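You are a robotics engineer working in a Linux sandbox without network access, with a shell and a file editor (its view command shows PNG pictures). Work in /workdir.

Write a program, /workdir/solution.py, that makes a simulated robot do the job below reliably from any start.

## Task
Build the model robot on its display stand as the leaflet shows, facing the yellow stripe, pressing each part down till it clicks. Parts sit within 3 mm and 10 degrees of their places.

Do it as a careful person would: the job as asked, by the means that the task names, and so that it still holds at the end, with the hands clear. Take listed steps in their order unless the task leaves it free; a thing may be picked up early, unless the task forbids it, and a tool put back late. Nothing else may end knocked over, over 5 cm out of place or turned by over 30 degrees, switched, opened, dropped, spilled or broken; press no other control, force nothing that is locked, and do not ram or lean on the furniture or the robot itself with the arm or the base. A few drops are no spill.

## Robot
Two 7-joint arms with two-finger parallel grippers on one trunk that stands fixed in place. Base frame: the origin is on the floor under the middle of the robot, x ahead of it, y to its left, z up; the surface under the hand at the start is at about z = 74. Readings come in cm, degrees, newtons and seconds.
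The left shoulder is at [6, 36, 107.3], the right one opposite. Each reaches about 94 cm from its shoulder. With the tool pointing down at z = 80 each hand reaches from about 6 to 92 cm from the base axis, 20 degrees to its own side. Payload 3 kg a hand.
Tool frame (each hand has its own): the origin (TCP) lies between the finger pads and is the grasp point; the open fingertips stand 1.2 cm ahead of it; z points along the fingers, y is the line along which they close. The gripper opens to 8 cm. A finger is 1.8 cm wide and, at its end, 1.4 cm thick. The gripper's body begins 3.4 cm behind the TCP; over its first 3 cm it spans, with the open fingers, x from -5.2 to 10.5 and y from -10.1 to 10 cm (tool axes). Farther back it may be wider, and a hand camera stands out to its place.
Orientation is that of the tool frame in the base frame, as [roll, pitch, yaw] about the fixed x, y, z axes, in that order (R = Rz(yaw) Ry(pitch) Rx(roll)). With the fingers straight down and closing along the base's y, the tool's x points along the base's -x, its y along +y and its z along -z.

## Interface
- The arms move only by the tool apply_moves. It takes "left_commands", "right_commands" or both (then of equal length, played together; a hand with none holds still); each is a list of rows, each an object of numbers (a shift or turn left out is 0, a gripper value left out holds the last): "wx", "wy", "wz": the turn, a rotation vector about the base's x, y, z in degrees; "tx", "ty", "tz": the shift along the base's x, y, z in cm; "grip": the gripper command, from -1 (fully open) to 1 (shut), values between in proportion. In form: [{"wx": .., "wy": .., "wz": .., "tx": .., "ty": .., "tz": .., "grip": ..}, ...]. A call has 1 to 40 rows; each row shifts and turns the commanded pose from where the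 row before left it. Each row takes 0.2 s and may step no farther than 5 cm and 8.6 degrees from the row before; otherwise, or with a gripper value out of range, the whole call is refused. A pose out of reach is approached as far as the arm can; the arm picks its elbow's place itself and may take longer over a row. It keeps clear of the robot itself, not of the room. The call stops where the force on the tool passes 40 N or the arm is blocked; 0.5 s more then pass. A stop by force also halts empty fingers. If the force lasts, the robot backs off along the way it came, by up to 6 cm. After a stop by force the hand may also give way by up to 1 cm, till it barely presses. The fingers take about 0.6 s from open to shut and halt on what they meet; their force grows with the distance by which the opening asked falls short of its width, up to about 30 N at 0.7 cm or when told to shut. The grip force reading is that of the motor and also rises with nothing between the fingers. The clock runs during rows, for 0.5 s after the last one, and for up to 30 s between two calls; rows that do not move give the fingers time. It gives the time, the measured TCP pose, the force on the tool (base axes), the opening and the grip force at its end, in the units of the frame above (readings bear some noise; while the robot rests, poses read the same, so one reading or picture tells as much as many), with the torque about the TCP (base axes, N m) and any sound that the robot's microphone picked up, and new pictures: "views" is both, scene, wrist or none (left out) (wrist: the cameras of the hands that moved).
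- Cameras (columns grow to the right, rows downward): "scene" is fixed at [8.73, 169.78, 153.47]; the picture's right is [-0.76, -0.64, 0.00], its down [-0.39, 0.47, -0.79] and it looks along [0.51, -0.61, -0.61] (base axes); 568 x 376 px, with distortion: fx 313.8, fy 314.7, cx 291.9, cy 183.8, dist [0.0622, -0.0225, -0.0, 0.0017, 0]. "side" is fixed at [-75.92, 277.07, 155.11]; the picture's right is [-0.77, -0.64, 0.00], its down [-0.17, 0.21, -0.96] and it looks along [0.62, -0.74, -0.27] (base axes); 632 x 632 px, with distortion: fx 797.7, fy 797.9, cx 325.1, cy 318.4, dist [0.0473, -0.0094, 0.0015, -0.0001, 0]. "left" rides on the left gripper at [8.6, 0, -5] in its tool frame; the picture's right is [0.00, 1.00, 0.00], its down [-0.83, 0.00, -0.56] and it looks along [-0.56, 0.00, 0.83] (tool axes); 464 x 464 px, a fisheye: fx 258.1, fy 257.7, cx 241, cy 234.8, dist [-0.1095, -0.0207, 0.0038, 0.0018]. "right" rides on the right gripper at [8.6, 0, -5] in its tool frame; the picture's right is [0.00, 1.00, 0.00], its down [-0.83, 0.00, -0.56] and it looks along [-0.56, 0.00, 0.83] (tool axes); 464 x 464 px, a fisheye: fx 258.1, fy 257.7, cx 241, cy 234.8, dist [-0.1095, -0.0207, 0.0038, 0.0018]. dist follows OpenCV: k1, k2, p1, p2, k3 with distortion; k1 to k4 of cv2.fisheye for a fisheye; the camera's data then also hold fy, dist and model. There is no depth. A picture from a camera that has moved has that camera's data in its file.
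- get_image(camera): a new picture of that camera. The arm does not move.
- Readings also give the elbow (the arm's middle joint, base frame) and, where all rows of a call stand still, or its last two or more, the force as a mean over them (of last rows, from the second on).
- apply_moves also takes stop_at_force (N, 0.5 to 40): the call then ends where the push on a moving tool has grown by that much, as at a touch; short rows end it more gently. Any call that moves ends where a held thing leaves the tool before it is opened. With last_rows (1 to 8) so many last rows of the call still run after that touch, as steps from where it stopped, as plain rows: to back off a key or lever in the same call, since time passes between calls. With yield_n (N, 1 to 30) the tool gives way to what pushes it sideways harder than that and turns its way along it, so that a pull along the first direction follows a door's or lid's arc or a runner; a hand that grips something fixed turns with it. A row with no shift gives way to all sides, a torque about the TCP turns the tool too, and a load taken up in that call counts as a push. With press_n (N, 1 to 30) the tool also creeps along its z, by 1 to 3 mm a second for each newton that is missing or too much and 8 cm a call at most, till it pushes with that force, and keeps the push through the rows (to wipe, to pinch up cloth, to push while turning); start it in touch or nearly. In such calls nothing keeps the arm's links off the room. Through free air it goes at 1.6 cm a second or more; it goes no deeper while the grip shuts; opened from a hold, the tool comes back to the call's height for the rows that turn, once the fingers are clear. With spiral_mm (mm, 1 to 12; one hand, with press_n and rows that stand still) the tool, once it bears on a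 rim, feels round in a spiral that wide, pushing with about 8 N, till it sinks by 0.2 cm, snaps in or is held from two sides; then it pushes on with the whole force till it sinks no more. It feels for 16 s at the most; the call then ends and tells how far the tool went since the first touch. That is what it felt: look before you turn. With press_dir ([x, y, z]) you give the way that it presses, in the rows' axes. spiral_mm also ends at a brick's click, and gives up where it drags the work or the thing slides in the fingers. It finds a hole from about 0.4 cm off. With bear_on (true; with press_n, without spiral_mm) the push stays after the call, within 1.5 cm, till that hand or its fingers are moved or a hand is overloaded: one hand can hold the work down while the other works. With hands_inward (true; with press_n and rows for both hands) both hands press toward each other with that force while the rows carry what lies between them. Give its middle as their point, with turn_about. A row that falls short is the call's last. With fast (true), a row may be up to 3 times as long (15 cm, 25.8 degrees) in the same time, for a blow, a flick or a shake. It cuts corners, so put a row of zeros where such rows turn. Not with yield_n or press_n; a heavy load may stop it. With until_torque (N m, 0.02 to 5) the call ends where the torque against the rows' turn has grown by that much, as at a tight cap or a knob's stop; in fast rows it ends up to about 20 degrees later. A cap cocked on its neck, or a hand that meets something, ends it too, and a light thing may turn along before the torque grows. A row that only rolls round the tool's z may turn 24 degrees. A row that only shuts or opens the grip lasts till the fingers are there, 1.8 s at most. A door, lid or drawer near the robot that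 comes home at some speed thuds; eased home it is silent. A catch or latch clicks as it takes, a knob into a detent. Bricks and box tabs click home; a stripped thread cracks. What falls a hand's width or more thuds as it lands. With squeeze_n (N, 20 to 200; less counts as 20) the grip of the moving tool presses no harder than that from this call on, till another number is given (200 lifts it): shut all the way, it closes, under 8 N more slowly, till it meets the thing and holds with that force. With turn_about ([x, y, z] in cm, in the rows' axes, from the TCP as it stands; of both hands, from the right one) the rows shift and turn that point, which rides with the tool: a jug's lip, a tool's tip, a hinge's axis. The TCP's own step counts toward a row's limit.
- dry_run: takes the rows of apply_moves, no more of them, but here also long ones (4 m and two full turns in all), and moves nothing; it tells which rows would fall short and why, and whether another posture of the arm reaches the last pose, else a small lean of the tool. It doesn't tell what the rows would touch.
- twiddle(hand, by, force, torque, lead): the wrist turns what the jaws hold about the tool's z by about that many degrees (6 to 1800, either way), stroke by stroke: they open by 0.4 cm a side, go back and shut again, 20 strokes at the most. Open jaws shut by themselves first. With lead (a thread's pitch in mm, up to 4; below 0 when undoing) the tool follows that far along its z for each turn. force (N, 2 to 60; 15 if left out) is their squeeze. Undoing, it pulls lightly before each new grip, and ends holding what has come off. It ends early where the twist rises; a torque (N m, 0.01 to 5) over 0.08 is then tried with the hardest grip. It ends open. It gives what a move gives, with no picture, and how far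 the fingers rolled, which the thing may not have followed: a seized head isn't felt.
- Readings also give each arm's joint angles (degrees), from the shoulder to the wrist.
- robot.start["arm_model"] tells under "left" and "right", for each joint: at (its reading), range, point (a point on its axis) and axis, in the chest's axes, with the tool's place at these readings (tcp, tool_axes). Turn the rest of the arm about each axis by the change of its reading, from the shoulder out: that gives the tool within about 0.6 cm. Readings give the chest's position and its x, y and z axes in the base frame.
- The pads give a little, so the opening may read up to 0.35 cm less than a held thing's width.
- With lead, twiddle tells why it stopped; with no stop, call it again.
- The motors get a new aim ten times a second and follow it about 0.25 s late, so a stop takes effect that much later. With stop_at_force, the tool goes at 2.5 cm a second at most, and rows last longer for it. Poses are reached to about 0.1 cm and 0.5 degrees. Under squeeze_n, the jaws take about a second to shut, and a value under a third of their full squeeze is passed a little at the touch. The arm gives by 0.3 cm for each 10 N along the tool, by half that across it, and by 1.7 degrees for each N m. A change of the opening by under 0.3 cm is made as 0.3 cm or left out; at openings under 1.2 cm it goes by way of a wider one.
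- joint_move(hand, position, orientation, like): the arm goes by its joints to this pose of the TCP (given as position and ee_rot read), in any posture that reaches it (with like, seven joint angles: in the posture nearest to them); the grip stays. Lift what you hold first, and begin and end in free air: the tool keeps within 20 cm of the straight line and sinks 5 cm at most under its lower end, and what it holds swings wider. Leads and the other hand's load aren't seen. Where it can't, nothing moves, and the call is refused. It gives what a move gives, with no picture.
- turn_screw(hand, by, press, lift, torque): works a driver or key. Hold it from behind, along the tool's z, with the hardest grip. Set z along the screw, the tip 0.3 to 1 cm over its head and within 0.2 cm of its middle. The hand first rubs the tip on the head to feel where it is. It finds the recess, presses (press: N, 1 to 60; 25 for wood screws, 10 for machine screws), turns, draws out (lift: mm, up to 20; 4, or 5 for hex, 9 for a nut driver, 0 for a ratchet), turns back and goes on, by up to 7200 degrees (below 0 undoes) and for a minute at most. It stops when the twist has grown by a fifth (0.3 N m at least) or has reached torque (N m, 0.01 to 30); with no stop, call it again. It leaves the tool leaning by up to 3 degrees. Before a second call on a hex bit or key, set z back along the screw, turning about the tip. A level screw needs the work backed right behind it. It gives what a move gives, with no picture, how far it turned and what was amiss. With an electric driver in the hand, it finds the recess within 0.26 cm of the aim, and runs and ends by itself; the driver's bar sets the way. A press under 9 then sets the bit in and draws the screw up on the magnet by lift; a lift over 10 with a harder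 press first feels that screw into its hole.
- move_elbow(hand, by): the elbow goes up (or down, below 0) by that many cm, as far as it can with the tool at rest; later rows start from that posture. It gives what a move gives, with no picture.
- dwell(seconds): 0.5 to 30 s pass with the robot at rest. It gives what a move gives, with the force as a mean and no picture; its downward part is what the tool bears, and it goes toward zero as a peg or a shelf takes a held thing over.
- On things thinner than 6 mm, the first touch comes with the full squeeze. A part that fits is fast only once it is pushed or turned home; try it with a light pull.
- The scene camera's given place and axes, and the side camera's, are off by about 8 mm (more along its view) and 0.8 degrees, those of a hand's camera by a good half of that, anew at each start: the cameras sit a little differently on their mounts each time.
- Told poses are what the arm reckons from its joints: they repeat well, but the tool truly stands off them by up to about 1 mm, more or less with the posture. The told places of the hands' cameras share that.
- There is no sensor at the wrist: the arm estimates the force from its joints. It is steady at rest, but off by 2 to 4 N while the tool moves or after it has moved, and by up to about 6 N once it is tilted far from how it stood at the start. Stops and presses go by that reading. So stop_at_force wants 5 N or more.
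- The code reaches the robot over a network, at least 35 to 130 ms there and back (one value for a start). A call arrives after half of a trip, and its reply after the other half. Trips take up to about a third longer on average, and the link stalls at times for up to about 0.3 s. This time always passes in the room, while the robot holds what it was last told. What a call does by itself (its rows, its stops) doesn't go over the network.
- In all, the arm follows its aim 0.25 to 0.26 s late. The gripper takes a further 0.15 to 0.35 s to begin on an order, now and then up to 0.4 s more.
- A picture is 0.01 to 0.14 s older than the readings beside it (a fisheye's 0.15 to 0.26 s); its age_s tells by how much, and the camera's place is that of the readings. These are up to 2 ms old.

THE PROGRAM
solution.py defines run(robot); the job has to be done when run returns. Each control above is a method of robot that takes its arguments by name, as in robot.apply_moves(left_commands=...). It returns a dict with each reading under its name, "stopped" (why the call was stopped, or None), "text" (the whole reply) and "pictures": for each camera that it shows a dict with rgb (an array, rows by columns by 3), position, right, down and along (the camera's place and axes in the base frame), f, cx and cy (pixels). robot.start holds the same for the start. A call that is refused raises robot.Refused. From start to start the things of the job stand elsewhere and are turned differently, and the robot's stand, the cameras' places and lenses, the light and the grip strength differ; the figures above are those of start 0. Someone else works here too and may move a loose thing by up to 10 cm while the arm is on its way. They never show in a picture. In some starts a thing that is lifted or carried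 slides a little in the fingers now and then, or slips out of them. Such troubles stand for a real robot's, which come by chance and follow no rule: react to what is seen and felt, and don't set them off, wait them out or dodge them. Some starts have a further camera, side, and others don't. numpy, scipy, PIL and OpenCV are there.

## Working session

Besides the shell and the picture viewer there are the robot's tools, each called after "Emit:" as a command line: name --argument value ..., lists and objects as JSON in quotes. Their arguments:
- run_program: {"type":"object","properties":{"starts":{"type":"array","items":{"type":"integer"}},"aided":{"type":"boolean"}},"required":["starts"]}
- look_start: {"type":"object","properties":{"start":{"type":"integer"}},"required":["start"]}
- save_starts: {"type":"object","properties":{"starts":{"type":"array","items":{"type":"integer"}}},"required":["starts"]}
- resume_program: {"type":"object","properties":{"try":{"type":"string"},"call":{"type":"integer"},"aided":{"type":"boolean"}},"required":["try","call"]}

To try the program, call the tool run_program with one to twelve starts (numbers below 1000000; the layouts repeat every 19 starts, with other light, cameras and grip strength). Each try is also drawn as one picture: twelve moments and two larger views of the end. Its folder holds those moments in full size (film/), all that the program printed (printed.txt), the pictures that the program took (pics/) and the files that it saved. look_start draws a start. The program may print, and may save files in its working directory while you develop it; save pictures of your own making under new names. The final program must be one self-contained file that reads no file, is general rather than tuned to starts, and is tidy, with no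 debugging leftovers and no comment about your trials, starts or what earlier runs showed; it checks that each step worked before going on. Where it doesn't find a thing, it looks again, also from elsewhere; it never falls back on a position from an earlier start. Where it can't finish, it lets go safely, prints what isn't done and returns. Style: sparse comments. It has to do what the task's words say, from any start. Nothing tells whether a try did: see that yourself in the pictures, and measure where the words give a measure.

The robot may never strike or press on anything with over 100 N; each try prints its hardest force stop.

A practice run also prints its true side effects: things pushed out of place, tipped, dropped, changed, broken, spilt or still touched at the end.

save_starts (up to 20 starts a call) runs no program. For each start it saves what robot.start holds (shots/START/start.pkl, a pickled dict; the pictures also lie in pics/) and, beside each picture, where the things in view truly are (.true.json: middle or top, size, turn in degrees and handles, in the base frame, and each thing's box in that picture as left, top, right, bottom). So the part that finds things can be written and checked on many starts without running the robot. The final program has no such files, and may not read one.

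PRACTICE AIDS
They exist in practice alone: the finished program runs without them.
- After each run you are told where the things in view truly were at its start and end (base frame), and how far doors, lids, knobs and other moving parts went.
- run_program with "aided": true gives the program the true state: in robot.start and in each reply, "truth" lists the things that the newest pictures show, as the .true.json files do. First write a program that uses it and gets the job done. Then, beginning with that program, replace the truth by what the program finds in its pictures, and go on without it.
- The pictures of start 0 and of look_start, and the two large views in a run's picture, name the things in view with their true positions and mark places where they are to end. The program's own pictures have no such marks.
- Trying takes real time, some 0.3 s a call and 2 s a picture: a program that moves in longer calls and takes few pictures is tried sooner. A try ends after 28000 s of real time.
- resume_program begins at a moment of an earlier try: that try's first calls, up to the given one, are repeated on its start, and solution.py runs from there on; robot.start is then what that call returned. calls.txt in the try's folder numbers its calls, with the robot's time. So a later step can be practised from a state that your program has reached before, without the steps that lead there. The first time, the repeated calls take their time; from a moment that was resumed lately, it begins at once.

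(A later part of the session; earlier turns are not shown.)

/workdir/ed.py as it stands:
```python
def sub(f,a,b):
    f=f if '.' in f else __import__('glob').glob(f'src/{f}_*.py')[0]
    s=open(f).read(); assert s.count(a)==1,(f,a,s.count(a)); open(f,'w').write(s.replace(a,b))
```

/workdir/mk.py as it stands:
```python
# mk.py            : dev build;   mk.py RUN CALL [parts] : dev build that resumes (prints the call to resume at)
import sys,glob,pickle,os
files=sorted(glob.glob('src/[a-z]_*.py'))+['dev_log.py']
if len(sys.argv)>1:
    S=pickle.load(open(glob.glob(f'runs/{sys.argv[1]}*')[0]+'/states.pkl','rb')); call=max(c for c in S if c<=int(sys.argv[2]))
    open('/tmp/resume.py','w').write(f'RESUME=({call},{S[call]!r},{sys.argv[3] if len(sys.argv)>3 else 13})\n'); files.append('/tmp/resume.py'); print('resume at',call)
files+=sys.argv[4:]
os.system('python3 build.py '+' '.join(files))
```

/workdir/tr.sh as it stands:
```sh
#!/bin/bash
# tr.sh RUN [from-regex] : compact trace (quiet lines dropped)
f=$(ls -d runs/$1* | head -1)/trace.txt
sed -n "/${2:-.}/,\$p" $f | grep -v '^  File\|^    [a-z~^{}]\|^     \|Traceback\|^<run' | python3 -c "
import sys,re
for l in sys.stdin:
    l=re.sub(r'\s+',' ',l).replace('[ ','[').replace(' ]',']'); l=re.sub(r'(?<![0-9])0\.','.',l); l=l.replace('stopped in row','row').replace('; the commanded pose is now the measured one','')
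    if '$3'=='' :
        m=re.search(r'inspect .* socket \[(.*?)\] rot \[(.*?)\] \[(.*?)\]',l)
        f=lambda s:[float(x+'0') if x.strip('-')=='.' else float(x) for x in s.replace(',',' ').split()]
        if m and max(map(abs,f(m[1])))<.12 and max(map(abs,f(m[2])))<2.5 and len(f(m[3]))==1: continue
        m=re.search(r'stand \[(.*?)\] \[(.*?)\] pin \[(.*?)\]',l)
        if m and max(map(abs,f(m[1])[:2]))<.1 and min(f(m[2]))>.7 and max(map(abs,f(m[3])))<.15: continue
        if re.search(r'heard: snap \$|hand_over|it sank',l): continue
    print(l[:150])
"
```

```bash
cd /workdir && cat src/e_desk.py && cat src/g_bearings.py && cat d64.py && cat build.py
```

```text
from d_arm import *


# ---------------------------------------------------------------- the work place

# In the mat's frame: the mat, the desk, margins round them where other things stand, the wall and its cabinet.
ROOM = [(-12, 12, -44, 44, -.8, 0), (-15, 60, -90, 90, -10, -.8), (26, 60, -90, 90, 0, 12), (-15, 60, 56, 90, 0, 14),
        (-15, 60, -90, -56, 0, 12), (-15, 26, -56, -51, 0, 3), (-99, 60, -90, -75, 0, 90), (-10, 60, -90, -61, 20, 52)]
LEAFLET_LEAN = 36


@lru_cache(None)
def model(built):
    """The stand with the parts built so far."""
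    return Shape(SOLIDS['stand'] + [solid._replace(corners=solid.corners + SEATS[name])
                                    for name in built for solid in SOLIDS[name]])


def blobs(views, mat, xs, ys, z, colours):
    """The patches of some colours on the desk, each as its places in the mat's frame."""
    places = lattice(xs, ys, [z])
    found = (desk_map(views, apply(mat, places), colours) > .55).reshape(len(xs), -1)
    labels, count = ndimage.label(ndimage.binary_opening(found))
    return [places[labels.ravel() == k + 1] for k in range(count)]


def find_leaflet(views, mat):
    sheets = blobs(views, mat, np.arange(12, 20, .2), np.arange(-56, 56, .2), -.8, [WHITE, GREY])
    sheet = max(sheets, key=lambda places: np.ptp(places[:, 1]), default=None)
    if sheet is None or np.ptp(sheet[:, 1]) < 40:
        foot, right, left = 14, -56, 56
    else:
        foot = np.median([sheet[sheet[:, 1] == y, 0].min() for y in np.unique(sheet[:, 1])]) - .3
        right, left = sheet[:, 1].min() - 2, sheet[:, 1].max() + 2
    return boxes([(0, 6, right, left, 0, 34)], mat @ shift([foot, 0, -.8]) @ turn(Y, LEAFLET_LEAN))


def find_posts(views, mat):
    found = []
    for places in blobs(views, mat, np.arange(-11, 11, .2), np.arange(-43, 43, .2), .2, [WOOD]):
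        middle = np.median(places, 0)
        wooden = desk_map(views, apply(mat, middle + np.arange(12)[:, None] * .4 * Z), [WOOD])
        if len(places) > 12:
            found.append(np.repeat(middle * (1, 1, 0), 2) + (-1, 1, -1, 1, 0, .7 + .4 * np.r_[wooden > .8 * wooden[0], False].argmin()))
    return boxes(np.reshape(found, (-1, 6)), mat)


def find_clutter(views, mat):
    """Tall boxes over the bulky things that stand just beyond the mat's ends."""
    xs, ys, found = np.arange(-12, 18, .5), np.arange(45, 64, .5), []
    for side in (1, -1):
        covered = desk_map(views, apply(mat, lattice(xs, side * ys, [-.8])), [WOOD, BLUE]) < .4
        bulky = ndimage.binary_opening(covered.reshape(len(xs), -1), np.ones((9, 9)))
        found += [(x - 1, x + 2.5, *sorted((side * (ys[row.argmax()] - 1), side * 62)), 0, 12)
                  for x, row in zip(xs[::4], bulky.reshape(-1, 4, len(ys)).any(1)) if row[:24].any()]
    return boxes(np.reshape(found, (-1, 6)), mat)


class Desk:
    """What is known of the mat, the stand, the loose parts and what else is in the way."""

    def __init__(self, views, mat, stand):
        self.mat, self.stand = mat, stand
        self.parts, self.built, self.misses = {}, (), []
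        self.leaflet = find_leaflet(views, mat)
        self.fixtures = joined(boxes(ROOM, mat), self.leaflet, find_posts(views, mat), find_clutter(views, mat))

    def seat(self, name):
        return self.stand @ shift(SEATS[name])

    def ground(self, points, ramp=2.5):
        beyond = (np.abs(apply(inv(self.mat), points)[:, :2]) - (12, 44)).max(1)
        x, y = np.abs(apply(inv(self.stand), points)[:, :2]).T
        on_stand = (x < 6.8) & (y < 5.8) & (x + y < 10.2)
        return MAT_TOP + 1.4 * on_stand - MAT_THICKNESS * np.clip((beyond + .3) / ramp, 0, 1)

    def bodies(self, near, but=None):
        """The things that may hide what is at a point."""
        return [(model(self.built), self.stand)] + [(SHAPES[name], T) for name, T in self.parts.items()
                                                    if name != but and norm(T[:3, 3] - near) < 13]

    def things(self, but=None):
        return joined(boxes(model(self.built).bounds, self.stand),
                      *(boxes(SHAPES[name].bounds, T) for name, T in self.parts.items() if name != but))

    def obstacles(self, but=None):
        return joined(self.fixtures, self.things(but))

    def overlaps(self, name, T, others):
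        core = SHAPES[name].bounds + np.tile((.3, -.3), 3)
        return gaps(boxes(core[(np.diff(core)[:, ::2] > 0).all(1)], T[None]), others, .1)[0] < 0

    def mimicry(self, name, T, view):
        """The share of a part's solids that have the same colour behind them on the model."""
        shape, built, back = SHAPES[name], model(self.built), inv(self.stand)
        eye = apply(back, view.eye)
        depth, which, _ = built.cast(eye, apply(back @ T, shape.bounds.reshape(-1, 3, 2).mean(2)) - eye)
        return np.mean(np.isfinite(depth) & (built.colours[which] == shape.colours))

    def weigh(self, name, T, views):
        """A part's likeness, lowered where it would sink in, float or lean, may be the model, or was reached for in vain."""
        bodies = self.bodies(T[:3, 3])
        like = likeness(views, SHAPES[name], T, bodies[:1])
        if .25 < like.quality < .75 and len(bodies) > 1:
            like = Likeness(*np.mean([like, likeness(views, SHAPES[name], T, bodies)], 0))
        corners = apply(T, SHAPES[name].corners)
        lowest = (corners[:, 2] - self.ground(corners, .3)).min()
        doubt = .4 * max(-.2 - lowest, 0) + .15 * np.clip(lowest - .25, 0, 1) + .03 * (T[2, 2] < .8)
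        doubt += .08 * (self.ground(corners) > MAT_TOP).all() + .5 * np.mean([self.mimicry(name, T, view) for view in views]) ** 2
        doubt += .15 * np.clip(-.3 - gaps(boxes(SHAPES[name].bounds, T[None]), self.leaflet)[0], 0, 2)
        ups = [(rest @ symmetries(name))[:, 2, :3] for rest in rests(name, 0)]
        doubt += .1 * (angle(np.vstack(ups), T[2, :3]).min() > 25)
        doubt += .12 * sum(apart(T, missed, SHAPES[name].middle)[0] < 2.5 for missed in self.misses)
        return like._replace(quality=min(like.quality, 2 * like.edges) - doubt)

    def guess(self, name, T):
        """Takes a part to lie on the mat below a pose."""
        self.parts[name] = shift([*apply(T, SHAPES[name].middle)[:2], MAT_TOP]) @ rests(name, 4)[0]

    def review(self, views, near, but):
        """Looks anew for the parts near a point that the pictures do not show at their places."""
        for name, T in list(self.parts.items()):
            middle, bodies = apply(T, SHAPES[name].middle), self.bodies(T[:3, 3], name)
            seeing = [view for view in views if view.clear(middle[None], bodies)[0] and angle(view.eye - middle, Z) < 55]
            if name != but and norm(middle - near) < 16 and seeing and likeness(seeing, SHAPES[name], T, bodies).quality < .2:
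                self.search(views, [name], middle[:2] - 12, middle[:2] + 12)

    def search(self, views, names, low, high, cell=CELL, count=6, on_stand=False, lowest=.45):
        """Finds loose parts, the clearest first; what is found is ruled out for the others."""
        for name in names:
            self.parts.pop(name, None)
        hiding = [(model(self.built), self.stand)]
        sweep, found = Sweep(views, low, high, self.ground, hiding, cell), []
        sweep.cover(self.leaflet._replace(half=self.leaflet.half + 2.5), 1, .7)
        sweep.cover(self.leaflet._replace(pose=shift(1.5 * X) @ self.leaflet.pose), 1)
        sweep.cover(boxes([(-7, 7, -6, 6, -3, 3)], self.stand), 0, .7 * on_stand)
        for least, number, leaning in ((.75, count, False), (.62, 2 * count, False), (lowest, 3 * count, True)):
            taken = self.things()
            sweep.cover(taken, 1.1)
            for name in set(names) - set(self.parts):
                for T in sweep.guesses(name, number) + (sweep.guesses(name, 2 * count, True) if leaning else []):
                    seeing, T = settled(views, SHAPES[name], T, hiding)
                    if seeing:
                        found.append((self.weigh(name, T, seeing), name, T))
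            assigned = set(self.parts)
            for like, name, T in sorted(found, key=lambda f: -f[0].score):
                if name not in assigned and like.quality > lowest and not self.overlaps(name, T, taken):
                    assigned.add(name)
                    taken = joined(taken, boxes(SHAPES[name].bounds, T))
                    if like.quality > least:
                        self.parts[name] = T
            if set(names) <= set(self.parts):
                break
from f_plan import *


# ---------------------------------------------------------------- getting one's bearings

ON_MAT = (.5, .5, .005, .02, .02, 5)


def first_sight(rig):
    """A rough pose of the stand, from high over the desk."""
    anything = boxes([(35, 150, -100, 100, 0, 92)])
    for place, hand in itertools.product((None, (52, 17), (64, 17), (44, 22)), HANDS):
        if place:
            rig.travel(hand, shift([place[0], SIDE[hand] * place[1], 104]) @ DOWN, anything)
        stand = spot_stand([rig.look(hand)], (40, -35), (95, 35))
        if stand is not None:
            return stand
    raise Trouble('the stand is not in view')


def circle_stand(rig, hand, stand, obstacles):
    """Views the stand from several sides and calibrates the hand's camera roughly by them."""
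    views, stands, used = [], [], []
    for _ in range(8):
        poses, _, cost = rig.stances(hand, stand[:3, 3], 19, (15, 30, 45), obstacles)
        for T in used[-3:]:
            cost += np.maximum(70 - np.degrees(norm(untwist(inv(T) @ poses)[:, 3:])), 0) / 12
            cost += np.maximum(25 - angle(T[:3, 2], poses[:, :3, 2]), 0) / 20
        rig.take(hand, poses, cost, obstacles)
        used.append(rig.tool(hand))
        view = rig.look(hand)
        seen = spot_stand([view], stand[:2, 3] - 12, stand[:2, 3] + 12)
        if seen is not None:
            if apart(seen, stand)[0] > 3.5:
                views, stands = [], []
            views, stands, stand = views + [view], stands + [seen], seen
        if len(views) == 4:
            return views, *calibrate_by_stand(views, stands)
    raise Trouble(f'the {hand} camera does not make out the stand')


def overlook(rig, hand, middle, obstacles, visit=0):
    """Pictures of one half of the desk; each visit takes them from other places."""
    views = []
    for y in np.array([8, 22, 36]) + 7 * (visit % 2):
        eye = middle + ((-10, SIDE[hand] * y, 27), (-4, SIDE[hand] * y, 23), (-14, SIDE[hand] * y, 22))[visit % 3]
        yaw, pitch = lattice((0, 25, 50), (0, 12, 24)).T
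        poses = shift(eye) @ turn(Z, -SIDE[hand] * yaw) @ turn(Y, -pitch) @ DOWN @ shift(-rig.mount[hand][:3, 3])
        poses[:, 2, 3] += np.maximum(2.5 - gaps(gripper(poses, 8), obstacles), 0) * 2
        try:
            rig.take(hand, poses, pitch / 12 + yaw / 50 + 10 * (rig.chain[hand].inverse(poses)[1] < 12), obstacles)
        except NoWay:
            continue
        views.append(rig.look(hand))
    return views


def get_bearings(rig):
    """Calibrates both cameras on the stand and the mat's grid. Gives the desk, the hands' resting poses and the views."""
    stand = first_sight(rig)
    middle = stand[:3, 3] - (3.5, 0, 1.4)
    parks = {hand: shift(middle + (-10, SIDE[hand] * 41, 28)) @ DOWN for hand in HANDS}
    rough = joined(boxes(ROOM + [(-15, 26, -56, 56, 0, 6)], shift(middle)),
                   boxes([(0, 6, -56, 56, 0, 34)], shift(middle + (13.8, 0, -.8)) @ turn(Y, LEAFLET_LEAN)))
    rig.travel('right', parks['right'], rough)
    views, fixes = {}, {}
    for hand in HANDS:
        views[hand], fixes[hand], stand = circle_stand(rig, hand, stand, rough)
        views[hand] += overlook(rig, hand, middle, rough)
        rig.travel(hand, parks[hand], rough)
        for view in views[hand]:
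            view.pose = view.told @ fixes[hand]
    every = views['left'] + views['right']
    mat, mats = find_mat(every, stand), {}
    for hand in HANDS:
        rig.fix[hand], mats[hand] = calibrate_by_grid(views[hand], fixes[hand], mat)
    rig.mat = mat = placed(turn(Z, heading(mats['right'])), [*np.mean([*mats.values()], 0)[:2, 3], MAT_TOP])
    for hand in HANDS:
        rig.base[hand] = rig.offset[hand] = mat @ inv(mats[hand])
        for view in views[hand]:
            view.pose = rig.base[hand] @ view.told @ rig.fix[hand]
            pin(view, mat)
    stand = placed(turn(Z, heading(stand)), [*stand[:2, 3], MAT_TOP + 1.4])
    return Desk(every, mat, fit(views['right'][:4], SHAPES['stand'], stand, slack=ON_MAT)), parks, every
# d64.py RUN... : redo the first search, compare with truth
from dv import *
for run in sys.argv[1:]:
    V,B,tr=first(run); d=B.desk=Desk(V,B.desk.mat,B.desk.stand); t=time.time(); B.sort_out(V,0); out={}
    for n in SEATS:
        if n not in d.parts: out[n]=None; continue
        T=d.parts.pop(n); off=norm(apply(T,SHAPES[n].middle)-tr[n]['centre']); q=d.weigh(n,T,settled(V,SHAPES[n],T)[0]).quality; d.parts[n]=T
        if off>.4 or q<.6: out[n]=(round(float(off),1),round(float(q),2))
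    print(run,round(time.time()-t),out,'foot',apply(inv(d.mat),apply(d.leaflet.pose[0],-d.leaflet.half[0]))[0].round(1),d.leaflet.half[0][1].round(),flush=True)
import re,sys,glob
files=sys.argv[1:] or sorted(glob.glob('src/[a-z]_*.py'))
out='\n\n'.join(re.sub(r'^from [a-z]_\w+ import \*\n+','',open(f).read(),flags=re.M) for f in files)
open('solution.py','w').write(out); print(len(out.splitlines()),'lines')
```

```bash
cd /workdir && export OMP_NUM_THREADS=1 && (python3 d64.py 027_start114 027_start116 027_start118 027_start120 027_start122 027_start124 023_start110 023_start95 > /tmp/a.txt & python3 d64.py 027_start115 027_start117 027_start119 027_start121 027_start123 027_start125 023_start111 023_start112 > /tmp/b.txt; wait); cat /tmp/a.txt /tmp/b.txt; python3 - <<'EOF'
from ed import sub
sub('i','desk, views, target = self.desk, [], None','desk, views, target = self.desk, [], self.desk.stand[:3, 3]')
EOF
python3 mk.py 027_start122 361 1
```

```text
027_start114 37 {'waist': (0.4, 0.66), 'head': (0.4, 0.65)} foot 14.0 56.0
027_start116 19 {} foot 14.9 27.0
027_start118 18 {} foot 14.9 27.0
027_start120 34 {'head': (0.5, 0.94)} foot 14.9 27.0
027_start122 30 {'head': (0.1, 0.56)} foot 14.3 24.0
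027_start124 20 {'head': (0.4, 0.63)} foot 14.5 24.0
023_start110 31 {'red leg': (0.1, 0.55), 'beacon': (0.1, 0.45)} foot 14.9 27.0
023_start95 20 {'head': (0.6, 0.87)} foot 14.0 56.0
027_start115 15 {} foot 14.9 27.0
027_start117 17 {} foot 14.7 27.0
027_start119 22 {'beacon': (0.3, 0.57)} foot 14.7 27.0
027_start121 29 {'waist': (0.2, 0.53)} foot 14.9 27.0
027_start123 16 {} foot 14.9 27.0
027_start125 22 {'red leg': (0.9, 0.55)} foot 14.9 27.0
023_start111 17 {} foot 14.9 27.0
023_start112 21 {} foot 14.9 27.0
2480 lines
resume at 361
```

Emit:
resume_program --try "027_start122" --call 361 --aided true

```text
start 122: the program ran to its end; ended at 713 s after 53 calls; force stops 0; side effects: none; picture: runs/028_start122/film.png
truly, at the start (base frame, cm): red trimmed leg middle [42.9, 2.4, 76.4], turned 28.0 degrees; green trimmed leg middle [54.6, -36.8, 76.3], turned 6.0 degrees; robot waist middle [40.5, -3.7, 75.7], turned 90.0 degrees; robot chest middle [64.0, 17.6, 77.3], turned -58.0 degrees; robot backpack middle [59.4, 32.7, 75.8], turned -101.0 degrees; red trimmed arm middle [51.7, 2.0, 76.7], turned -175.0 degrees; red shoulder guard middle [41.6, 25.5, 75.6], turned -167.0 degrees; green trimmed arm middle [52.9, -24.0, 76.2], turned 4.0 degrees; green shoulder guard middle [57.0, -46.7, 75.6], turned -118.0 degrees; robot head middle [63.7, -49.1, 76.4], turned -179.0 degrees; yellow beacon middle [64.3, -39.6, 75.5], turned 37.0 degrees; robot shield middle [40.9, -32.0, 75.8], turned -116.0 degrees; robot mallet middle [46.8, -46.7, 75.6], turned 59.0 degrees; robot leaflet middle [77.4, -34.7, 87.3], turned -91.0 degrees; blue craft board middle [53.5, -10.0, 76.2], turned -90.0 degrees; display stand middle [57.0, -10.0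, 75.8], turned -90.0 degrees
truly, at the end (base frame, cm): red trimmed leg middle [56.5, -7.7, 80.0], turned -90.0 degrees; green trimmed leg middle [56.5, -12.3, 80.0], turned -89.0 degrees; robot waist middle [57.0, -10.0, 84.2], turned -90.0 degrees; robot chest middle [57.8, -10.0, 87.3], turned -90.0 degrees; robot backpack middle [59.9, -10.0, 88.4], turned -90.0 degrees; red trimmed arm middle [51.7, 2.0, 76.7], turned -175.0 degrees; red shoulder guard middle [41.6, 25.5, 75.6], turned -167.0 degrees; green trimmed arm middle [54.9, -14.7, 86.1], turned -89.0 degrees; green shoulder guard middle [57.0, -46.7, 75.6], turned -118.0 degrees; robot head middle [63.7, -49.1, 76.4], turned -179.0 degrees; yellow beacon middle [64.3, -39.6, 75.5], turned 38.0 degrees; robot shield middle [40.9, -31.9, 75.8], turned -116.0 degrees; robot mallet middle [46.8, -46.7, 75.6], turned 59.0 degrees; wind-up radio crank middle [60.9, 41.7, 83.9], turned to -0.0 degrees (shut 0.0, open 360.0); spares drawer middle [53.1, -80.4, 102.4], slid to 0.0 (shut 0.0, open 9.5); washers drawer middle [53.1, -80.4, 108.3], slid to 0.0 (shut 0.0, open 9.5)
truly, parts that move: spares drawer slides from 0 (shut) to 95 (open) mm: 0 at the start, 0 to 0 on the way, 0 at the end; washers drawer slides from 0 (shut) to 95 (open) mm: 0 at the start, 0 to 0 on the way, 0 at the end; calculator plus button slides from 0 (shut) to 2 (open) mm: -0 at the start, -0 to -0 on the way, -0 at the end; calculator clear button slides from 0 (shut) to 2 (open) mm: -0 at the start, -0 to -0 on the way, -0 at the end; calculator zero button slides from 0 (shut) to 2 (open) mm: -0 at the start, -0 to -0 on the way, -0 at the end; calculator equals button slides from 0 (shut) to 2 (open) mm: -0 at the start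, -0 to -0 on the way, -0 at the end; wind-up radio crank turns from 0 (shut) to 360 (open) degrees: -0 at the start, -0 to -0 on the way, -0 at the end; wind-up radio mode switch slides from 0 (shut) to 16 (open) mm: 0 at the start, 0 to 0 on the way, 0 at the end
built 6 calls 414 pictures 3 cpu 7 min 2 MB 144
```

```bash
cd /workdir && ./tr.sh 028_start122 . v | cut -c1-160; python3 mk.py; rm -rf src_bak5; cp -r src src_bak5
```

```text
[361] GREEN ARM t 628 cpu 1 
[361] plan right seat 7.5 tilt 60 3s 
[366] brace -1.0 [-4.29 .24 13.06] [.9 -.3 -.3] 2.7 look -1 off 7 
[368] inspect right [0, 1] socket [-.01 .02 .02] rot [. -.1 .2] [.99] 
[368] stand [-.04 .05 .34] [.78] pin [.01 -.03 -.03] 
[370] inspect right [2] socket [-.01 .08 -.03] rot [-.1 1.2 .2] [.97] 
[370] stand [.07 .05 -.22] [.74] pin [.01 -.03 -.09] 
[393] bear 4 at [.03 -. -.01] F [. . 6.] n 18 
[404] heard: snap 
[404] bear 32 at [-.01 .01 -.1] F [-1. -1. 13.] snap n 8 
[404] rungs .00|0,0,6 -.12|-0,0,0 ; .00|0,0,6 -.12|-0,0,0 ; .00|0,0,6 -.20|0,-0,1 ; .00|0,0,6 -.21|0,-1,4 ; -.01|-0,0,9 -.21|0,-1,6 ; -.03|-1,0,12 -.2
2477 lines
```

Emit:
run_program --starts '[126,127,128,129,130,131,132,133,134,135,136,137]' --aided true

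```text
start 126: the program ran to its end; ended at 1711 s after 1051 calls; force stops 0; side effects: none; picture: runs/029_start126/film.png
truly, at the start (base frame, cm): red trimmed leg middle [60.0, 0.4, 76.4], turned -140.0 degrees; green trimmed leg middle [55.8, -12.7, 76.2], turned -180.0 degrees; robot waist middle [68.6, 20.3, 76.0], turned 93.0 degrees; robot chest middle [78.2, 18.7, 77.3], turned -71.0 degrees; robot backpack middle [57.9, 36.5, 75.8], turned -123.0 degrees; red trimmed arm middle [77.1, 29.7, 76.7], turned 172.0 degrees; red shoulder guard middle [60.0, 19.3, 75.6], turned -85.0 degrees; green trimmed arm middle [62.3, -32.2, 76.2], turned 102.0 degrees; green shoulder guard middle [79.6, -40.8, 75.6], turned -173.0 degrees; robot head middle [65.1, -46.1, 76.4], turned -49.0 degrees; yellow beacon middle [76.7, -23.1, 75.5], turned 80.0 degrees; robot shield middle [75.0, -33.8, 75.9], turned -34.0 degrees; robot mallet middle [78.6, -19.4, 75.6], turned -154.0 degrees; blue craft board middle [68.5, -5.0, 76.2], turned -90.0 degrees; display stand middle [72.0, -5.0, 75.8], turned -90.0 degrees; calculator clear button middle [84.1, 14.1, 75.6], slid to -0.0 (shut 0.0, open 0.2)
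truly, at the end (base frame, cm): red trimmed leg middle [71.7, -2.7, 80.0], turned -90.0 degrees; green trimmed leg middle [71.7, -7.3, 80.0], turned -90.0 degrees; robot waist middle [72.2, -5.0, 84.2], turned -90.0 degrees; robot chest middle [73.0, -5.0, 87.3], turned -90.0 degrees; robot backpack middle [75.1, -5.0, 88.3], turned -91.0 degrees; red trimmed arm middle [70.1, -0.3, 86.1], turned -91.0 degrees; red shoulder guard middle [72.3, 0.3, 89.5], turned -90.0 degrees; green trimmed arm middle [70.1, -9.6, 86.1], turned -90.0 degrees; green shoulder guard middle [72.3, -10.3, 89.5], turned -89.0 degrees; robot head middle [72.3, -5.0, 90.8], turned -90.0 degrees; yellow beacon middle [72.2, -5.0, 92.7], turned -171.0 degrees; robot shield middle [67.1, -10.4, 84.5], turned -91.0 degrees; robot mallet middle [67.6, 0.6, 87.3], turned -90.0 degrees; wind-up radio crank middle [76.2, 49.7, 83.9], turned to -0.0 degrees (shut 0.0, open 360.0); spares drawer middle [68.1, -75.4, 102.4], slid to 0.0 (shut 0.0, open 9.5); washers drawer middle [68.1, -75.4, 108.3], slid to 0.0 (shut 0.0, open 9.5)
truly, parts that move: calculator clear button slides from 0 (shut) to 2 (open) mm: -0 at the start, -0 to -0 on the way, -0 at the end; spares drawer slides from 0 (shut) to 95 (open) mm: 0 at the start, 0 to 0 on the way, 0 at the end; washers drawer slides from 0 (shut) to 95 (open) mm: 0 at the start, 0 to 0 on the way, 0 at the end; cells drawer slides from 0 (shut) to 95 (open) mm: -0 at the start, -0 to -0 on the way, -0 at the end; calculator plus button slides from 0 (shut) to 2 (open) mm: -0 at the start, -0 to -0 on the way, -0 at the end; calculator zero button slides from 0 (shut) to 2 (open) mm: -0 at the start, -0 to -0 on the way, -0 at the end; calculator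 equals button slides from 0 (shut) to 2 (open) mm: -0 at the start, -0 to -0 on the way, -0 at the end; wind-up radio crank turns from 0 (shut) to 360 (open) degrees: -0 at the start, -0 to -0 on the way, -0 at the end
All parts are on the model.
built 13 calls 1051 pictures 151 cpu 285 min 39 MB 262

start 127: the program ran to its end; ended at 2699 s after 1202 calls; force stops 0; side effects: none; picture: runs/029_start127/film.png
truly, at the start (base frame, cm): red trimmed leg middle [62.5, -3.9, 76.4], turned 28.0 degrees; green trimmed leg middle [77.1, -33.3, 76.3], turned 42.0 degrees; robot waist middle [72.4, 23.7, 76.0], turned 23.0 degrees; robot chest middle [74.7, 15.1, 77.3], turned -86.0 degrees; robot backpack middle [61.9, 28.5, 75.8], turned 44.0 degrees; red trimmed arm middle [72.7, 2.7, 76.7], turned -114.0 degrees; red shoulder guard middle [62.8, 7.5, 75.6], turned 151.0 degrees; green trimmed arm middle [70.7, -24.2, 76.2], turned 130.0 degrees; green shoulder guard middle [62.0, -49.4, 75.6], turned 91.0 degrees; robot head middle [77.2, -44.2, 76.4], turned -115.0 degrees; yellow beacon middle [78.3, -25.1, 75.5], turned -38.0 degrees; robot shield middle [67.8, -52.4, 75.9], turned 36.0 degrees; robot mallet middle [62.4, -34.2, 75.6], turned 7.0 degrees; calculator clear button middle [84.1, 9.1, 75.6], slid to -0.0 (shut 0.0, open 0.2); calculator zero button middle [84.1, 6.4, 75.6], slid to -0.0 (shut 0.0, open 0.2); calculator equals button middle [84.1, 3.7, 75.6], slid to -0.0 (shut 0.0, open 0.2)
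truly, at the end (base frame, cm): red trimmed leg middle [71.5, -7.7, 80.0], turned -90.0 degrees; green trimmed leg middle [71.5, -12.3, 80.0], turned -90.0 degrees; robot waist middle [72.0, -10.0, 84.2], turned -90.0 degrees; robot chest middle [72.9, -10.0, 87.3], turned -90.0 degrees; robot backpack middle [75.0, -10.0, 88.3], turned -90.0 degrees; red trimmed arm middle [69.9, -5.3, 86.1], turned -90.0 degrees; red shoulder guard middle [62.8, 7.5, 75.6], turned 151.0 degrees; green trimmed arm middle [70.0, -14.7, 86.1], turned -90.0 degrees; green shoulder guard middle [62.0, -49.4, 75.6], turned 91.0 degrees; robot head middle [72.1, -10.0, 90.7], turned -90.0 degrees; yellow beacon middle [78.8, -18.8, 75.6], turned -139.0 degrees; robot shield middle [67.8, -52.4, 75.9], turned 36.0 degrees; robot mallet middle [62.4, -34.2, 75.6], turned 7.0 degrees; robot leaflet middle [92.9, -33.0, 87.3], turned -90.0 degrees; display stand middle [72.1, -10.0, 75.8], turned -90.0 degrees; shop receipt middle [90.0, -8.5, 74.1], its own corners [[83.8, -5.9, 74.0], [84.2, -11.9, 74.0], [96.2, -11.1, 74.0], [95.8, -5.1, 74.1]], 100% lying open
truly, parts that move: calculator clear button slides from 0 (shut) to 2 (open) mm: -0 at the start, -0 to -0 on the way, -0 at the end; calculator zero button slides from 0 (shut) to 2 (open) mm: -0 at the start, -0 to -0 on the way, -0 at the end; calculator equals button slides from 0 (shut) to 2 (open) mm: -0 at the start, -0 to -0 on the way, -0 at the end; spares drawer slides from 0 (shut) to 95 (open) mm: 0 at the start, 0 to 0 on the way, 0 at the end; washers drawer slides from 0 (shut) to 95 (open) mm: 0 at the start, 0 to 0 on the way, 0 at the end; cells drawer slides from 0 (shut) to 95 (open) mm: -0 at the start, -0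 to -0 on the way, -0 at the end; calculator plus button slides from 0 (shut) to 2 (open) mm: -0 at the start, -0 to -0 on the way, -0 at the end; wind-up radio crank turns from 0 (shut) to 360 (open) degrees: -0 at the start, -0 to -0 on the way, -0 at the end
FAILED SystemError('dev limit')
built 8 calls 1202 pictures 253 cpu 1313 min 65 MB 372

start 128: the program ran to its end; ended at 2026 s after 1117 calls; force stops 0; side effects: none; picture: runs/029_start128/film.png
truly, at the start (base frame, cm): red trimmed leg middle [40.7, -2.3, 76.4], turned 161.0 degrees; green trimmed leg middle [44.5, -11.8, 76.3], turned -83.0 degrees; robot waist middle [51.7, 19.2, 76.0], turned 66.0 degrees; robot chest middle [59.5, 29.6, 77.3], turned -138.0 degrees; robot backpack middle [44.1, 34.8, 75.8], turned -144.0 degrees; red trimmed arm middle [54.6, 9.3, 76.7], turned 136.0 degrees; red shoulder guard middle [46.7, 10.7, 75.6], turned 13.0 degrees; green trimmed arm middle [53.3, -39.9, 76.2], turned -140.0 degrees; green shoulder guard middle [40.6, -29.2, 75.3], turned 90.0 degrees; robot head middle [62.4, -23.9, 76.4], turned -100.0 degrees; yellow beacon middle [46.3, -36.6, 75.6], turned 32.0 degrees; robot shield middle [55.0, -45.9, 75.9], turned -140.0 degrees; robot mallet middle [45.3, -42.7, 75.6], turned -95.0 degrees; robot leaflet middle [77.0, -30.3, 87.3], turned -90.0 degrees; calculator clear button middle [69.1, 14.1, 75.6], slid to -0.0 (shut 0.0, open 0.2); calculator zero button middle [69.1, 11.4, 75.6], slid to -0.0 (shut 0.0, open 0.2)
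truly, at the end (base frame, cm): red trimmed leg middle [56.6, -2.7, 80.0], turned -90.0 degrees; green trimmed leg middle [56.6, -7.3, 80.0], turned -90.0 degrees; robot waist middle [57.1, -5.0, 84.2], turned -90.0 degrees; robot chest middle [57.9, -5.0, 87.3], turned -90.0 degrees; robot backpack middle [60.0, -5.0, 88.3], turned -90.0 degrees; red trimmed arm middle [55.0, -0.3, 86.1], turned -90.0 degrees; red shoulder guard middle [57.2, 0.3, 89.5], turned -90.0 degrees; green trimmed arm middle [55.0, -9.6, 86.1], turned -90.0 degrees; green shoulder guard middle [57.2, -10.3, 89.5], turned -90.0 degrees; robot head middle [57.2, -5.0, 90.7], turned -90.0 degrees; yellow beacon middle [57.2, -5.0, 92.7], turned -158.0 degrees; robot shield middle [52.1, -10.5, 84.5], turned -90.0 degrees; robot mallet middle [52.5, 0.5, 87.3], turned -90.0 degrees; wind-up radio crank middle [61.3, 47.8, 83.9], turned to -0.0 degrees (shut 0.0, open 360.0); spares drawer middle [53.1, -75.4, 102.4], slid to 0.0 (shut 0.0, open 9.5); washers drawer middle [53.1, -75.4, 108.3], slid to 0.0 (shut 0.0, open 9.5)
truly, parts that move: calculator clear button slides from 0 (shut) to 2 (open) mm: -0 at the start, -0 to -0 on the way, -0 at the end; calculator zero button slides from 0 (shut) to 2 (open) mm: -0 at the start, -0 to -0 on the way, -0 at the end; spares drawer slides from 0 (shut) to 95 (open) mm: 0 at the start, 0 to 0 on the way, 0 at the end; calculator plus button slides from 0 (shut) to 2 (open) mm: -0 at the start, -0 to -0 on the way, -0 at the end; calculator equals button slides from 0 (shut) to 2 (open) mm: -0 at the start, -0 to -0 on the way, -0 at the end; wind-up radio crank turns from 0 (shut) to 360 (open) degrees: -0 at the start, -0 to -0 on the way,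 -0 at the end; wind-up radio mode switch slides from 0 (shut) to 16 (open) mm: 0 at the start, 0 to 0 on the way, 0 at the end; washers drawer slides from 0 (shut) to 95 (open) mm: 0 at the start, 0 to 0 on the way, 0 at the end
All parts are on the model.
built 13 calls 1117 pictures 170 cpu 456 min 48 MB 318

start 129: the program ran to its end; ended at 1667 s after 961 calls; force stops 0; side effects: none; picture: runs/029_start129/film.png
truly, at the start (base frame, cm): red trimmed leg middle [48.9, -0.7, 76.4], turned -50.0 degrees; green trimmed leg middle [54.3, -23.2, 76.3], turned -176.0 degrees; robot waist middle [51.1, 10.2, 76.0], turned -175.0 degrees; robot chest middle [64.7, 30.1, 77.3], turned -86.0 degrees; robot backpack middle [70.1, 19.1, 75.9], turned 95.0 degrees; red trimmed arm middle [52.4, 16.2, 76.7], turned -56.0 degrees; red shoulder guard middle [45.2, 31.4, 75.2], turned -3.0 degrees; green trimmed arm middle [62.2, -17.7, 76.2], turned -51.0 degrees; green shoulder guard middle [52.9, -11.5, 75.6], turned 46.0 degrees; robot head middle [68.7, -26.9, 76.4], turned -60.0 degrees; yellow beacon middle [44.4, -10.3, 75.0], turned -170.0 degrees; robot shield middle [68.0, -40.1, 75.7], turned -18.0 degrees; robot mallet middle [43.8, -27.6, 74.9], turned -178.0 degrees; calculator clear button middle [74.1, 24.0, 75.6], slid to -0.0 (shut 0.0, open 0.2); five hundred yen coin middle [75.5, 33.1, 74.5], turned 0.0 degrees; calculator zero button middle [74.1, 21.3, 75.6], slid to -0.0 (shut 0.0, open 0.2)
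truly, at the end (base frame, cm): red trimmed leg middle [61.6, 7.4, 80.0], turned -90.0 degrees; green trimmed leg middle [61.6, 2.8, 80.0], turned -90.0 degrees; robot waist middle [62.1, 5.1, 84.2], turned -90.0 degrees; robot chest middle [62.9, 5.1, 87.3], turned -90.0 degrees; robot backpack middle [65.0, 5.1, 88.4], turned -90.0 degrees; red trimmed arm middle [60.0, 9.8, 86.1], turned -90.0 degrees; red shoulder guard middle [62.1, 10.4, 89.5], turned -90.0 degrees; green trimmed arm middle [60.0, 0.4, 86.1], turned -90.0 degrees; green shoulder guard middle [62.2, -0.2, 89.5], turned -90.0 degrees; robot head middle [62.2, 5.1, 90.7], turned -90.0 degrees; yellow beacon middle [62.2, 5.1, 92.7], turned -167.0 degrees; robot shield middle [57.1, -0.4, 84.5], turned -89.0 degrees; robot mallet middle [57.4, 10.6, 87.3], turned -90.0 degrees; wind-up radio crank middle [63.1, 57.6, 83.9], turned to -0.0 degrees (shut 0.0, open 360.0); spares drawer middle [58.1, -65.4, 102.4], slid to 0.0 (shut 0.0, open 9.5); washers drawer middle [58.1, -65.4, 108.3], slid to 0.0 (shut 0.0, open 9.5)
truly, parts that move: calculator clear button slides from 0 (shut) to 2 (open) mm: -0 at the start, -0 to -0 on the way, -0 at the end; calculator zero button slides from 0 (shut) to 2 (open) mm: -0 at the start, -0 to -0 on the way, -0 at the end; calculator plus button slides from 0 (shut) to 2 (open) mm: -0 at the start, -0 to -0 on the way, -0 at the end; calculator equals button slides from 0 (shut) to 2 (open) mm: -0 at the start, -0 to -0 on the way, -0 at the end; wind-up radio crank turns from 0 (shut) to 360 (open) degrees: -0 at the start, -0 to -0 on the way, -0 at the end; wind-up radio mode switch slides from 0 (shut) to 16 (open) mm: 0 at the start, 0 to 0 on the way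, 0 at the end; spares drawer slides from 0 (shut) to 95 (open) mm: 0 at the start, 0 to 0 on the way, 0 at the end; right pencil drawer slides from 0 (shut) to 300 (open) mm: 0 at the start, 0 to 0 on the way, 0 at the end
All parts are on the model.
built 13 calls 961 pictures 142 cpu 255 min 39 MB 292

start 130: the program ran to its end; ended at 1773 s after 1113 calls; force stops 0; side effects: none; picture: runs/029_start130/film.png
truly, at the start (base frame, cm): red trimmed leg middle [66.6, -5.1, 76.4], turned 40.0 degrees; green trimmed leg middle [70.6, -50.0, 76.1], turned -87.0 degrees; robot waist middle [71.2, 19.5, 76.0], turned -90.0 degrees; robot chest middle [67.3, 9.3, 77.3], turned -80.0 degrees; robot backpack middle [72.1, 33.2, 75.8], turned 93.0 degrees; red trimmed arm middle [74.9, 7.4, 76.7], turned -123.0 degrees; red shoulder guard middle [59.9, 25.4, 75.2], turned 162.0 degrees; green trimmed arm middle [71.5, -40.9, 76.2], turned 87.0 degrees; green shoulder guard middle [63.7, -12.4, 75.6], turned -30.0 degrees; robot head middle [70.6, -32.5, 76.4], turned -125.0 degrees; yellow beacon middle [63.1, -43.7, 75.5], turned -37.0 degrees; robot shield middle [71.7, -24.9, 75.9], turned -101.0 degrees; robot mallet middle [61.4, -20.0, 75.3], turned -148.0 degrees; blue craft board middle [73.5, -5.0, 76.2], turned -90.0 degrees; display stand middle [77.0, -5.0, 75.8], turned -90.0 degrees
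truly, at the end (base frame, cm): red trimmed leg middle [76.6, -2.8, 80.0], turned -90.0 degrees; green trimmed leg middle [76.6, -7.4, 80.0], turned -89.0 degrees; robot waist middle [77.1, -5.1, 84.2], turned -90.0 degrees; robot chest middle [78.0, -5.1, 87.3], turned -90.0 degrees; robot backpack middle [80.0, -5.1, 88.3], turned -89.0 degrees; red trimmed arm middle [75.0, -0.4, 86.1], turned -90.0 degrees; red shoulder guard middle [77.2, 0.2, 89.5], turned 90.0 degrees; green trimmed arm middle [75.0, -9.8, 86.1], turned -90.0 degrees; green shoulder guard middle [77.2, -10.4, 89.5], turned -90.0 degrees; robot head middle [77.2, -5.1, 90.7], turned -90.0 degrees; yellow beacon middle [77.2, -5.1, 92.7], turned 150.0 degrees; robot shield middle [72.1, -10.6, 84.5], turned -91.0 degrees; robot mallet middle [72.5, 0.4, 87.3], turned 91.0 degrees; wind-up radio crank middle [80.6, 45.1, 83.9], turned to -0.0 degrees (shut 0.0, open 360.0); spares drawer middle [73.1, -75.4, 102.4], slid to 0.0 (shut 0.0, open 9.5); washers drawer middle [73.1, -75.4, 108.3], slid to 0.0 (shut 0.0, open 9.5)
truly, parts that move: spares drawer slides from 0 (shut) to 95 (open) mm: 0 at the start, 0 to 0 on the way, 0 at the end; washers drawer slides from 0 (shut) to 95 (open) mm: 0 at the start, 0 to 0 on the way, 0 at the end; cells drawer slides from 0 (shut) to 95 (open) mm: -0 at the start, -0 to -0 on the way, -0 at the end; calculator plus button slides from 0 (shut) to 2 (open) mm: -0 at the start, -0 to -0 on the way, -0 at the end; calculator clear button slides from 0 (shut) to 2 (open) mm: -0 at the start, -0 to -0 on the way, -0 at the end; calculator zero button slides from 0 (shut) to 2 (open) mm: -0 at the start, -0 to -0 on the way, -0 at the end; calculator equals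 button slides from 0 (shut) to 2 (open) mm: -0 at the start, -0 to -0 on the way, -0 at the end; wind-up radio crank turns from 0 (shut) to 360 (open) degrees: -0 at the start, -0 to -0 on the way, -0 at the end
All parts are on the model.
built 13 calls 1113 pictures 149 cpu 245 min 41 MB 264

start 131: the program ran to its end; ended at 1680 s after 999 calls; force stops 0; side effects: none; picture: runs/029_start131/film.png
truly, at the start (base frame, cm): red trimmed leg middle [61.9, 4.2, 76.4], turned 19.0 degrees; green trimmed leg middle [62.1, -6.9, 76.3], turned 94.0 degrees; robot waist middle [55.2, 24.2, 75.7], turned -105.0 degrees; robot chest middle [61.5, 12.4, 77.3], turned 100.0 degrees; robot backpack middle [66.2, 55.3, 75.5], turned 85.0 degrees; red trimmed arm middle [71.8, 23.6, 76.7], turned 1.0 degrees; red shoulder guard middle [55.9, 38.9, 75.4], turned 179.0 degrees; green trimmed arm middle [76.2, -3.9, 76.2], turned 122.0 degrees; green shoulder guard middle [66.4, -11.8, 75.6], turned 93.0 degrees; robot head middle [79.8, -33.0, 76.4], turned 13.0 degrees; yellow beacon middle [79.1, -15.8, 75.5], turned 97.0 degrees; robot shield middle [64.3, -19.7, 75.9], turned 58.0 degrees; robot mallet middle [62.8, -27.4, 75.6], turned -176.0 degrees; blue craft board middle [68.5, 10.0, 76.2], turned -90.0 degrees; display stand middle [72.0, 10.0, 75.8], turned -90.0 degrees; calculator plus button middle [84.1, 21.0, 75.6], slid to -0.0 (shut 0.0, open 0.2)
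truly, at the end (base frame, cm): red trimmed leg middle [71.7, 12.3, 80.0], turned -90.0 degrees; green trimmed leg middle [71.7, 7.7, 80.0], turned -89.0 degrees; robot waist middle [72.2, 10.0, 84.2], turned -90.0 degrees; robot chest middle [73.1, 10.0, 87.3], turned -90.0 degrees; robot backpack middle [75.1, 10.0, 88.4], turned -89.0 degrees; red trimmed arm middle [70.1, 14.6, 86.1], turned -89.0 degrees; red shoulder guard middle [72.2, 15.3, 89.5], turned -89.0 degrees; green trimmed arm middle [70.1, 5.3, 86.1], turned -90.0 degrees; green shoulder guard middle [72.3, 4.7, 89.5], turned 90.0 degrees; robot head middle [72.3, 10.0, 90.7], turned -89.0 degrees; yellow beacon middle [72.3, 10.0, 92.7], turned -151.0 degrees; robot shield middle [67.2, 4.4, 84.5], turned -88.0 degrees; robot mallet middle [67.5, 15.4, 87.3], turned -89.0 degrees; wind-up radio crank middle [74.2, 64.4, 83.9], turned to -0.0 degrees (shut 0.0, open 360.0); spares drawer middle [68.1, -60.4, 102.4], slid to 0.0 (shut 0.0, open 9.5); washers drawer middle [68.1, -60.4, 108.3], slid to 0.0 (shut 0.0, open 9.5)
truly, parts that move: calculator plus button slides from 0 (shut) to 2 (open) mm: -0 at the start, -0 to -0 on the way, -0 at the end; spares drawer slides from 0 (shut) to 95 (open) mm: 0 at the start, 0 to 0 on the way, 0 at the end; washers drawer slides from 0 (shut) to 95 (open) mm: 0 at the start, 0 to 0 on the way, 0 at the end; cells drawer slides from 0 (shut) to 95 (open) mm: -0 at the start, -0 to -0 on the way, -0 at the end; calculator clear button slides from 0 (shut) to 2 (open) mm: -0 at the start, -0 to -0 on the way, -0 at the end; calculator zero button slides from 0 (shut) to 2 (open) mm: -0 at the start, -0 to -0 on the way, -0 at the end; calculator equals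 button slides from 0 (shut) to 2 (open) mm: -0 at the start, -0 to -0 on the way, -0 at the end; wind-up radio crank turns from 0 (shut) to 360 (open) degrees: -0 at the start, -0 to -0 on the way, -0 at the end
All parts are on the model.
built 13 calls 999 pictures 145 cpu 288 min 39 MB 267

start 132: the program ran to its end; ended at 1790 s after 1026 calls; force stops 0; side effects: none; picture: runs/029_start132/film.png
truly, at the start (base frame, cm): red trimmed leg middle [58.7, 25.8, 76.4], turned -60.0 degrees; green trimmed leg middle [67.4, -21.6, 76.3], turned 38.0 degrees; robot waist middle [61.3, 1.9, 76.0], turned -67.0 degrees; robot chest middle [74.7, 25.1, 77.3], turned -86.0 degrees; robot backpack middle [69.2, 45.2, 75.5], turned -88.0 degrees; red trimmed arm middle [75.5, 16.6, 76.7], turned 126.0 degrees; red shoulder guard middle [65.4, 35.6, 75.6], turned -160.0 degrees; green trimmed arm middle [75.9, -15.6, 76.2], turned 115.0 degrees; green shoulder guard middle [75.6, -23.9, 75.6], turned -18.0 degrees; robot head middle [57.3, -8.3, 76.4], turned 167.0 degrees; yellow beacon middle [68.7, -34.1, 75.5], turned -13.0 degrees; robot shield middle [55.2, -38.6, 75.7], turned 146.0 degrees; robot mallet middle [79.7, -30.3, 75.3], turned 0.0 degrees; robot leaflet middle [92.9, -23.0, 87.3], turned -90.0 degrees; display stand middle [72.0, 0.0, 75.8], turned -90.0 degrees; blue craft board middle [68.5, 0.0, 76.2], turned -90.0 degrees
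truly, at the end (base frame, cm): red trimmed leg middle [71.7, 2.3, 80.0], turned -90.0 degrees; green trimmed leg middle [71.7, -2.3, 80.0], turned -90.0 degrees; robot waist middle [72.2, 0.0, 84.2], turned -90.0 degrees; robot chest middle [73.1, 0.0, 87.3], turned -90.0 degrees; robot backpack middle [75.1, 0.0, 88.3], turned -90.0 degrees; red trimmed arm middle [70.1, 4.7, 86.1], turned -90.0 degrees; red shoulder guard middle [72.3, 5.3, 89.5], turned -90.0 degrees; green trimmed arm middle [70.1, -4.7, 86.1], turned -90.0 degrees; green shoulder guard middle [72.3, -5.3, 89.5], turned 90.0 degrees; robot head middle [72.3, 0.0, 90.7], turned -90.0 degrees; yellow beacon middle [72.3, 0.0, 92.7], turned 163.0 degrees; robot shield middle [67.2, -5.5, 84.5], turned -89.0 degrees; robot mallet middle [67.6, 5.5, 87.3], turned -90.0 degrees; wind-up radio crank middle [77.1, 53.5, 83.9], turned to -0.0 degrees (shut 0.0, open 360.0); spares drawer middle [68.1, -70.4, 102.4], slid to 0.0 (shut 0.0, open 9.5); washers drawer middle [68.1, -70.4, 108.3], slid to 0.0 (shut 0.0, open 9.5)
truly, parts that move: spares drawer slides from 0 (shut) to 95 (open) mm: 0 at the start, 0 to 0 on the way, 0 at the end; washers drawer slides from 0 (shut) to 95 (open) mm: 0 at the start, 0 to 0 on the way, 0 at the end; calculator plus button slides from 0 (shut) to 2 (open) mm: -0 at the start, -0 to -0 on the way, -0 at the end; calculator clear button slides from 0 (shut) to 2 (open) mm: -0 at the start, -0 to -0 on the way, -0 at the end; calculator zero button slides from 0 (shut) to 2 (open) mm: -0 at the start, -0 to -0 on the way, -0 at the end; calculator equals button slides from 0 (shut) to 2 (open) mm: -0 at the start, -0 to -0 on the way, -0 at the end; wind-up radio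 crank turns from 0 (shut) to 360 (open) degrees: -0 at the start, -0 to -0 on the way, -0 at the end; wind-up radio mode switch slides from 0 (shut) to 16 (open) mm: 0 at the start, 0 to 0 on the way, 0 at the end
All parts are on the model.
built 13 calls 1026 pictures 145 cpu 347 min 44 MB 285

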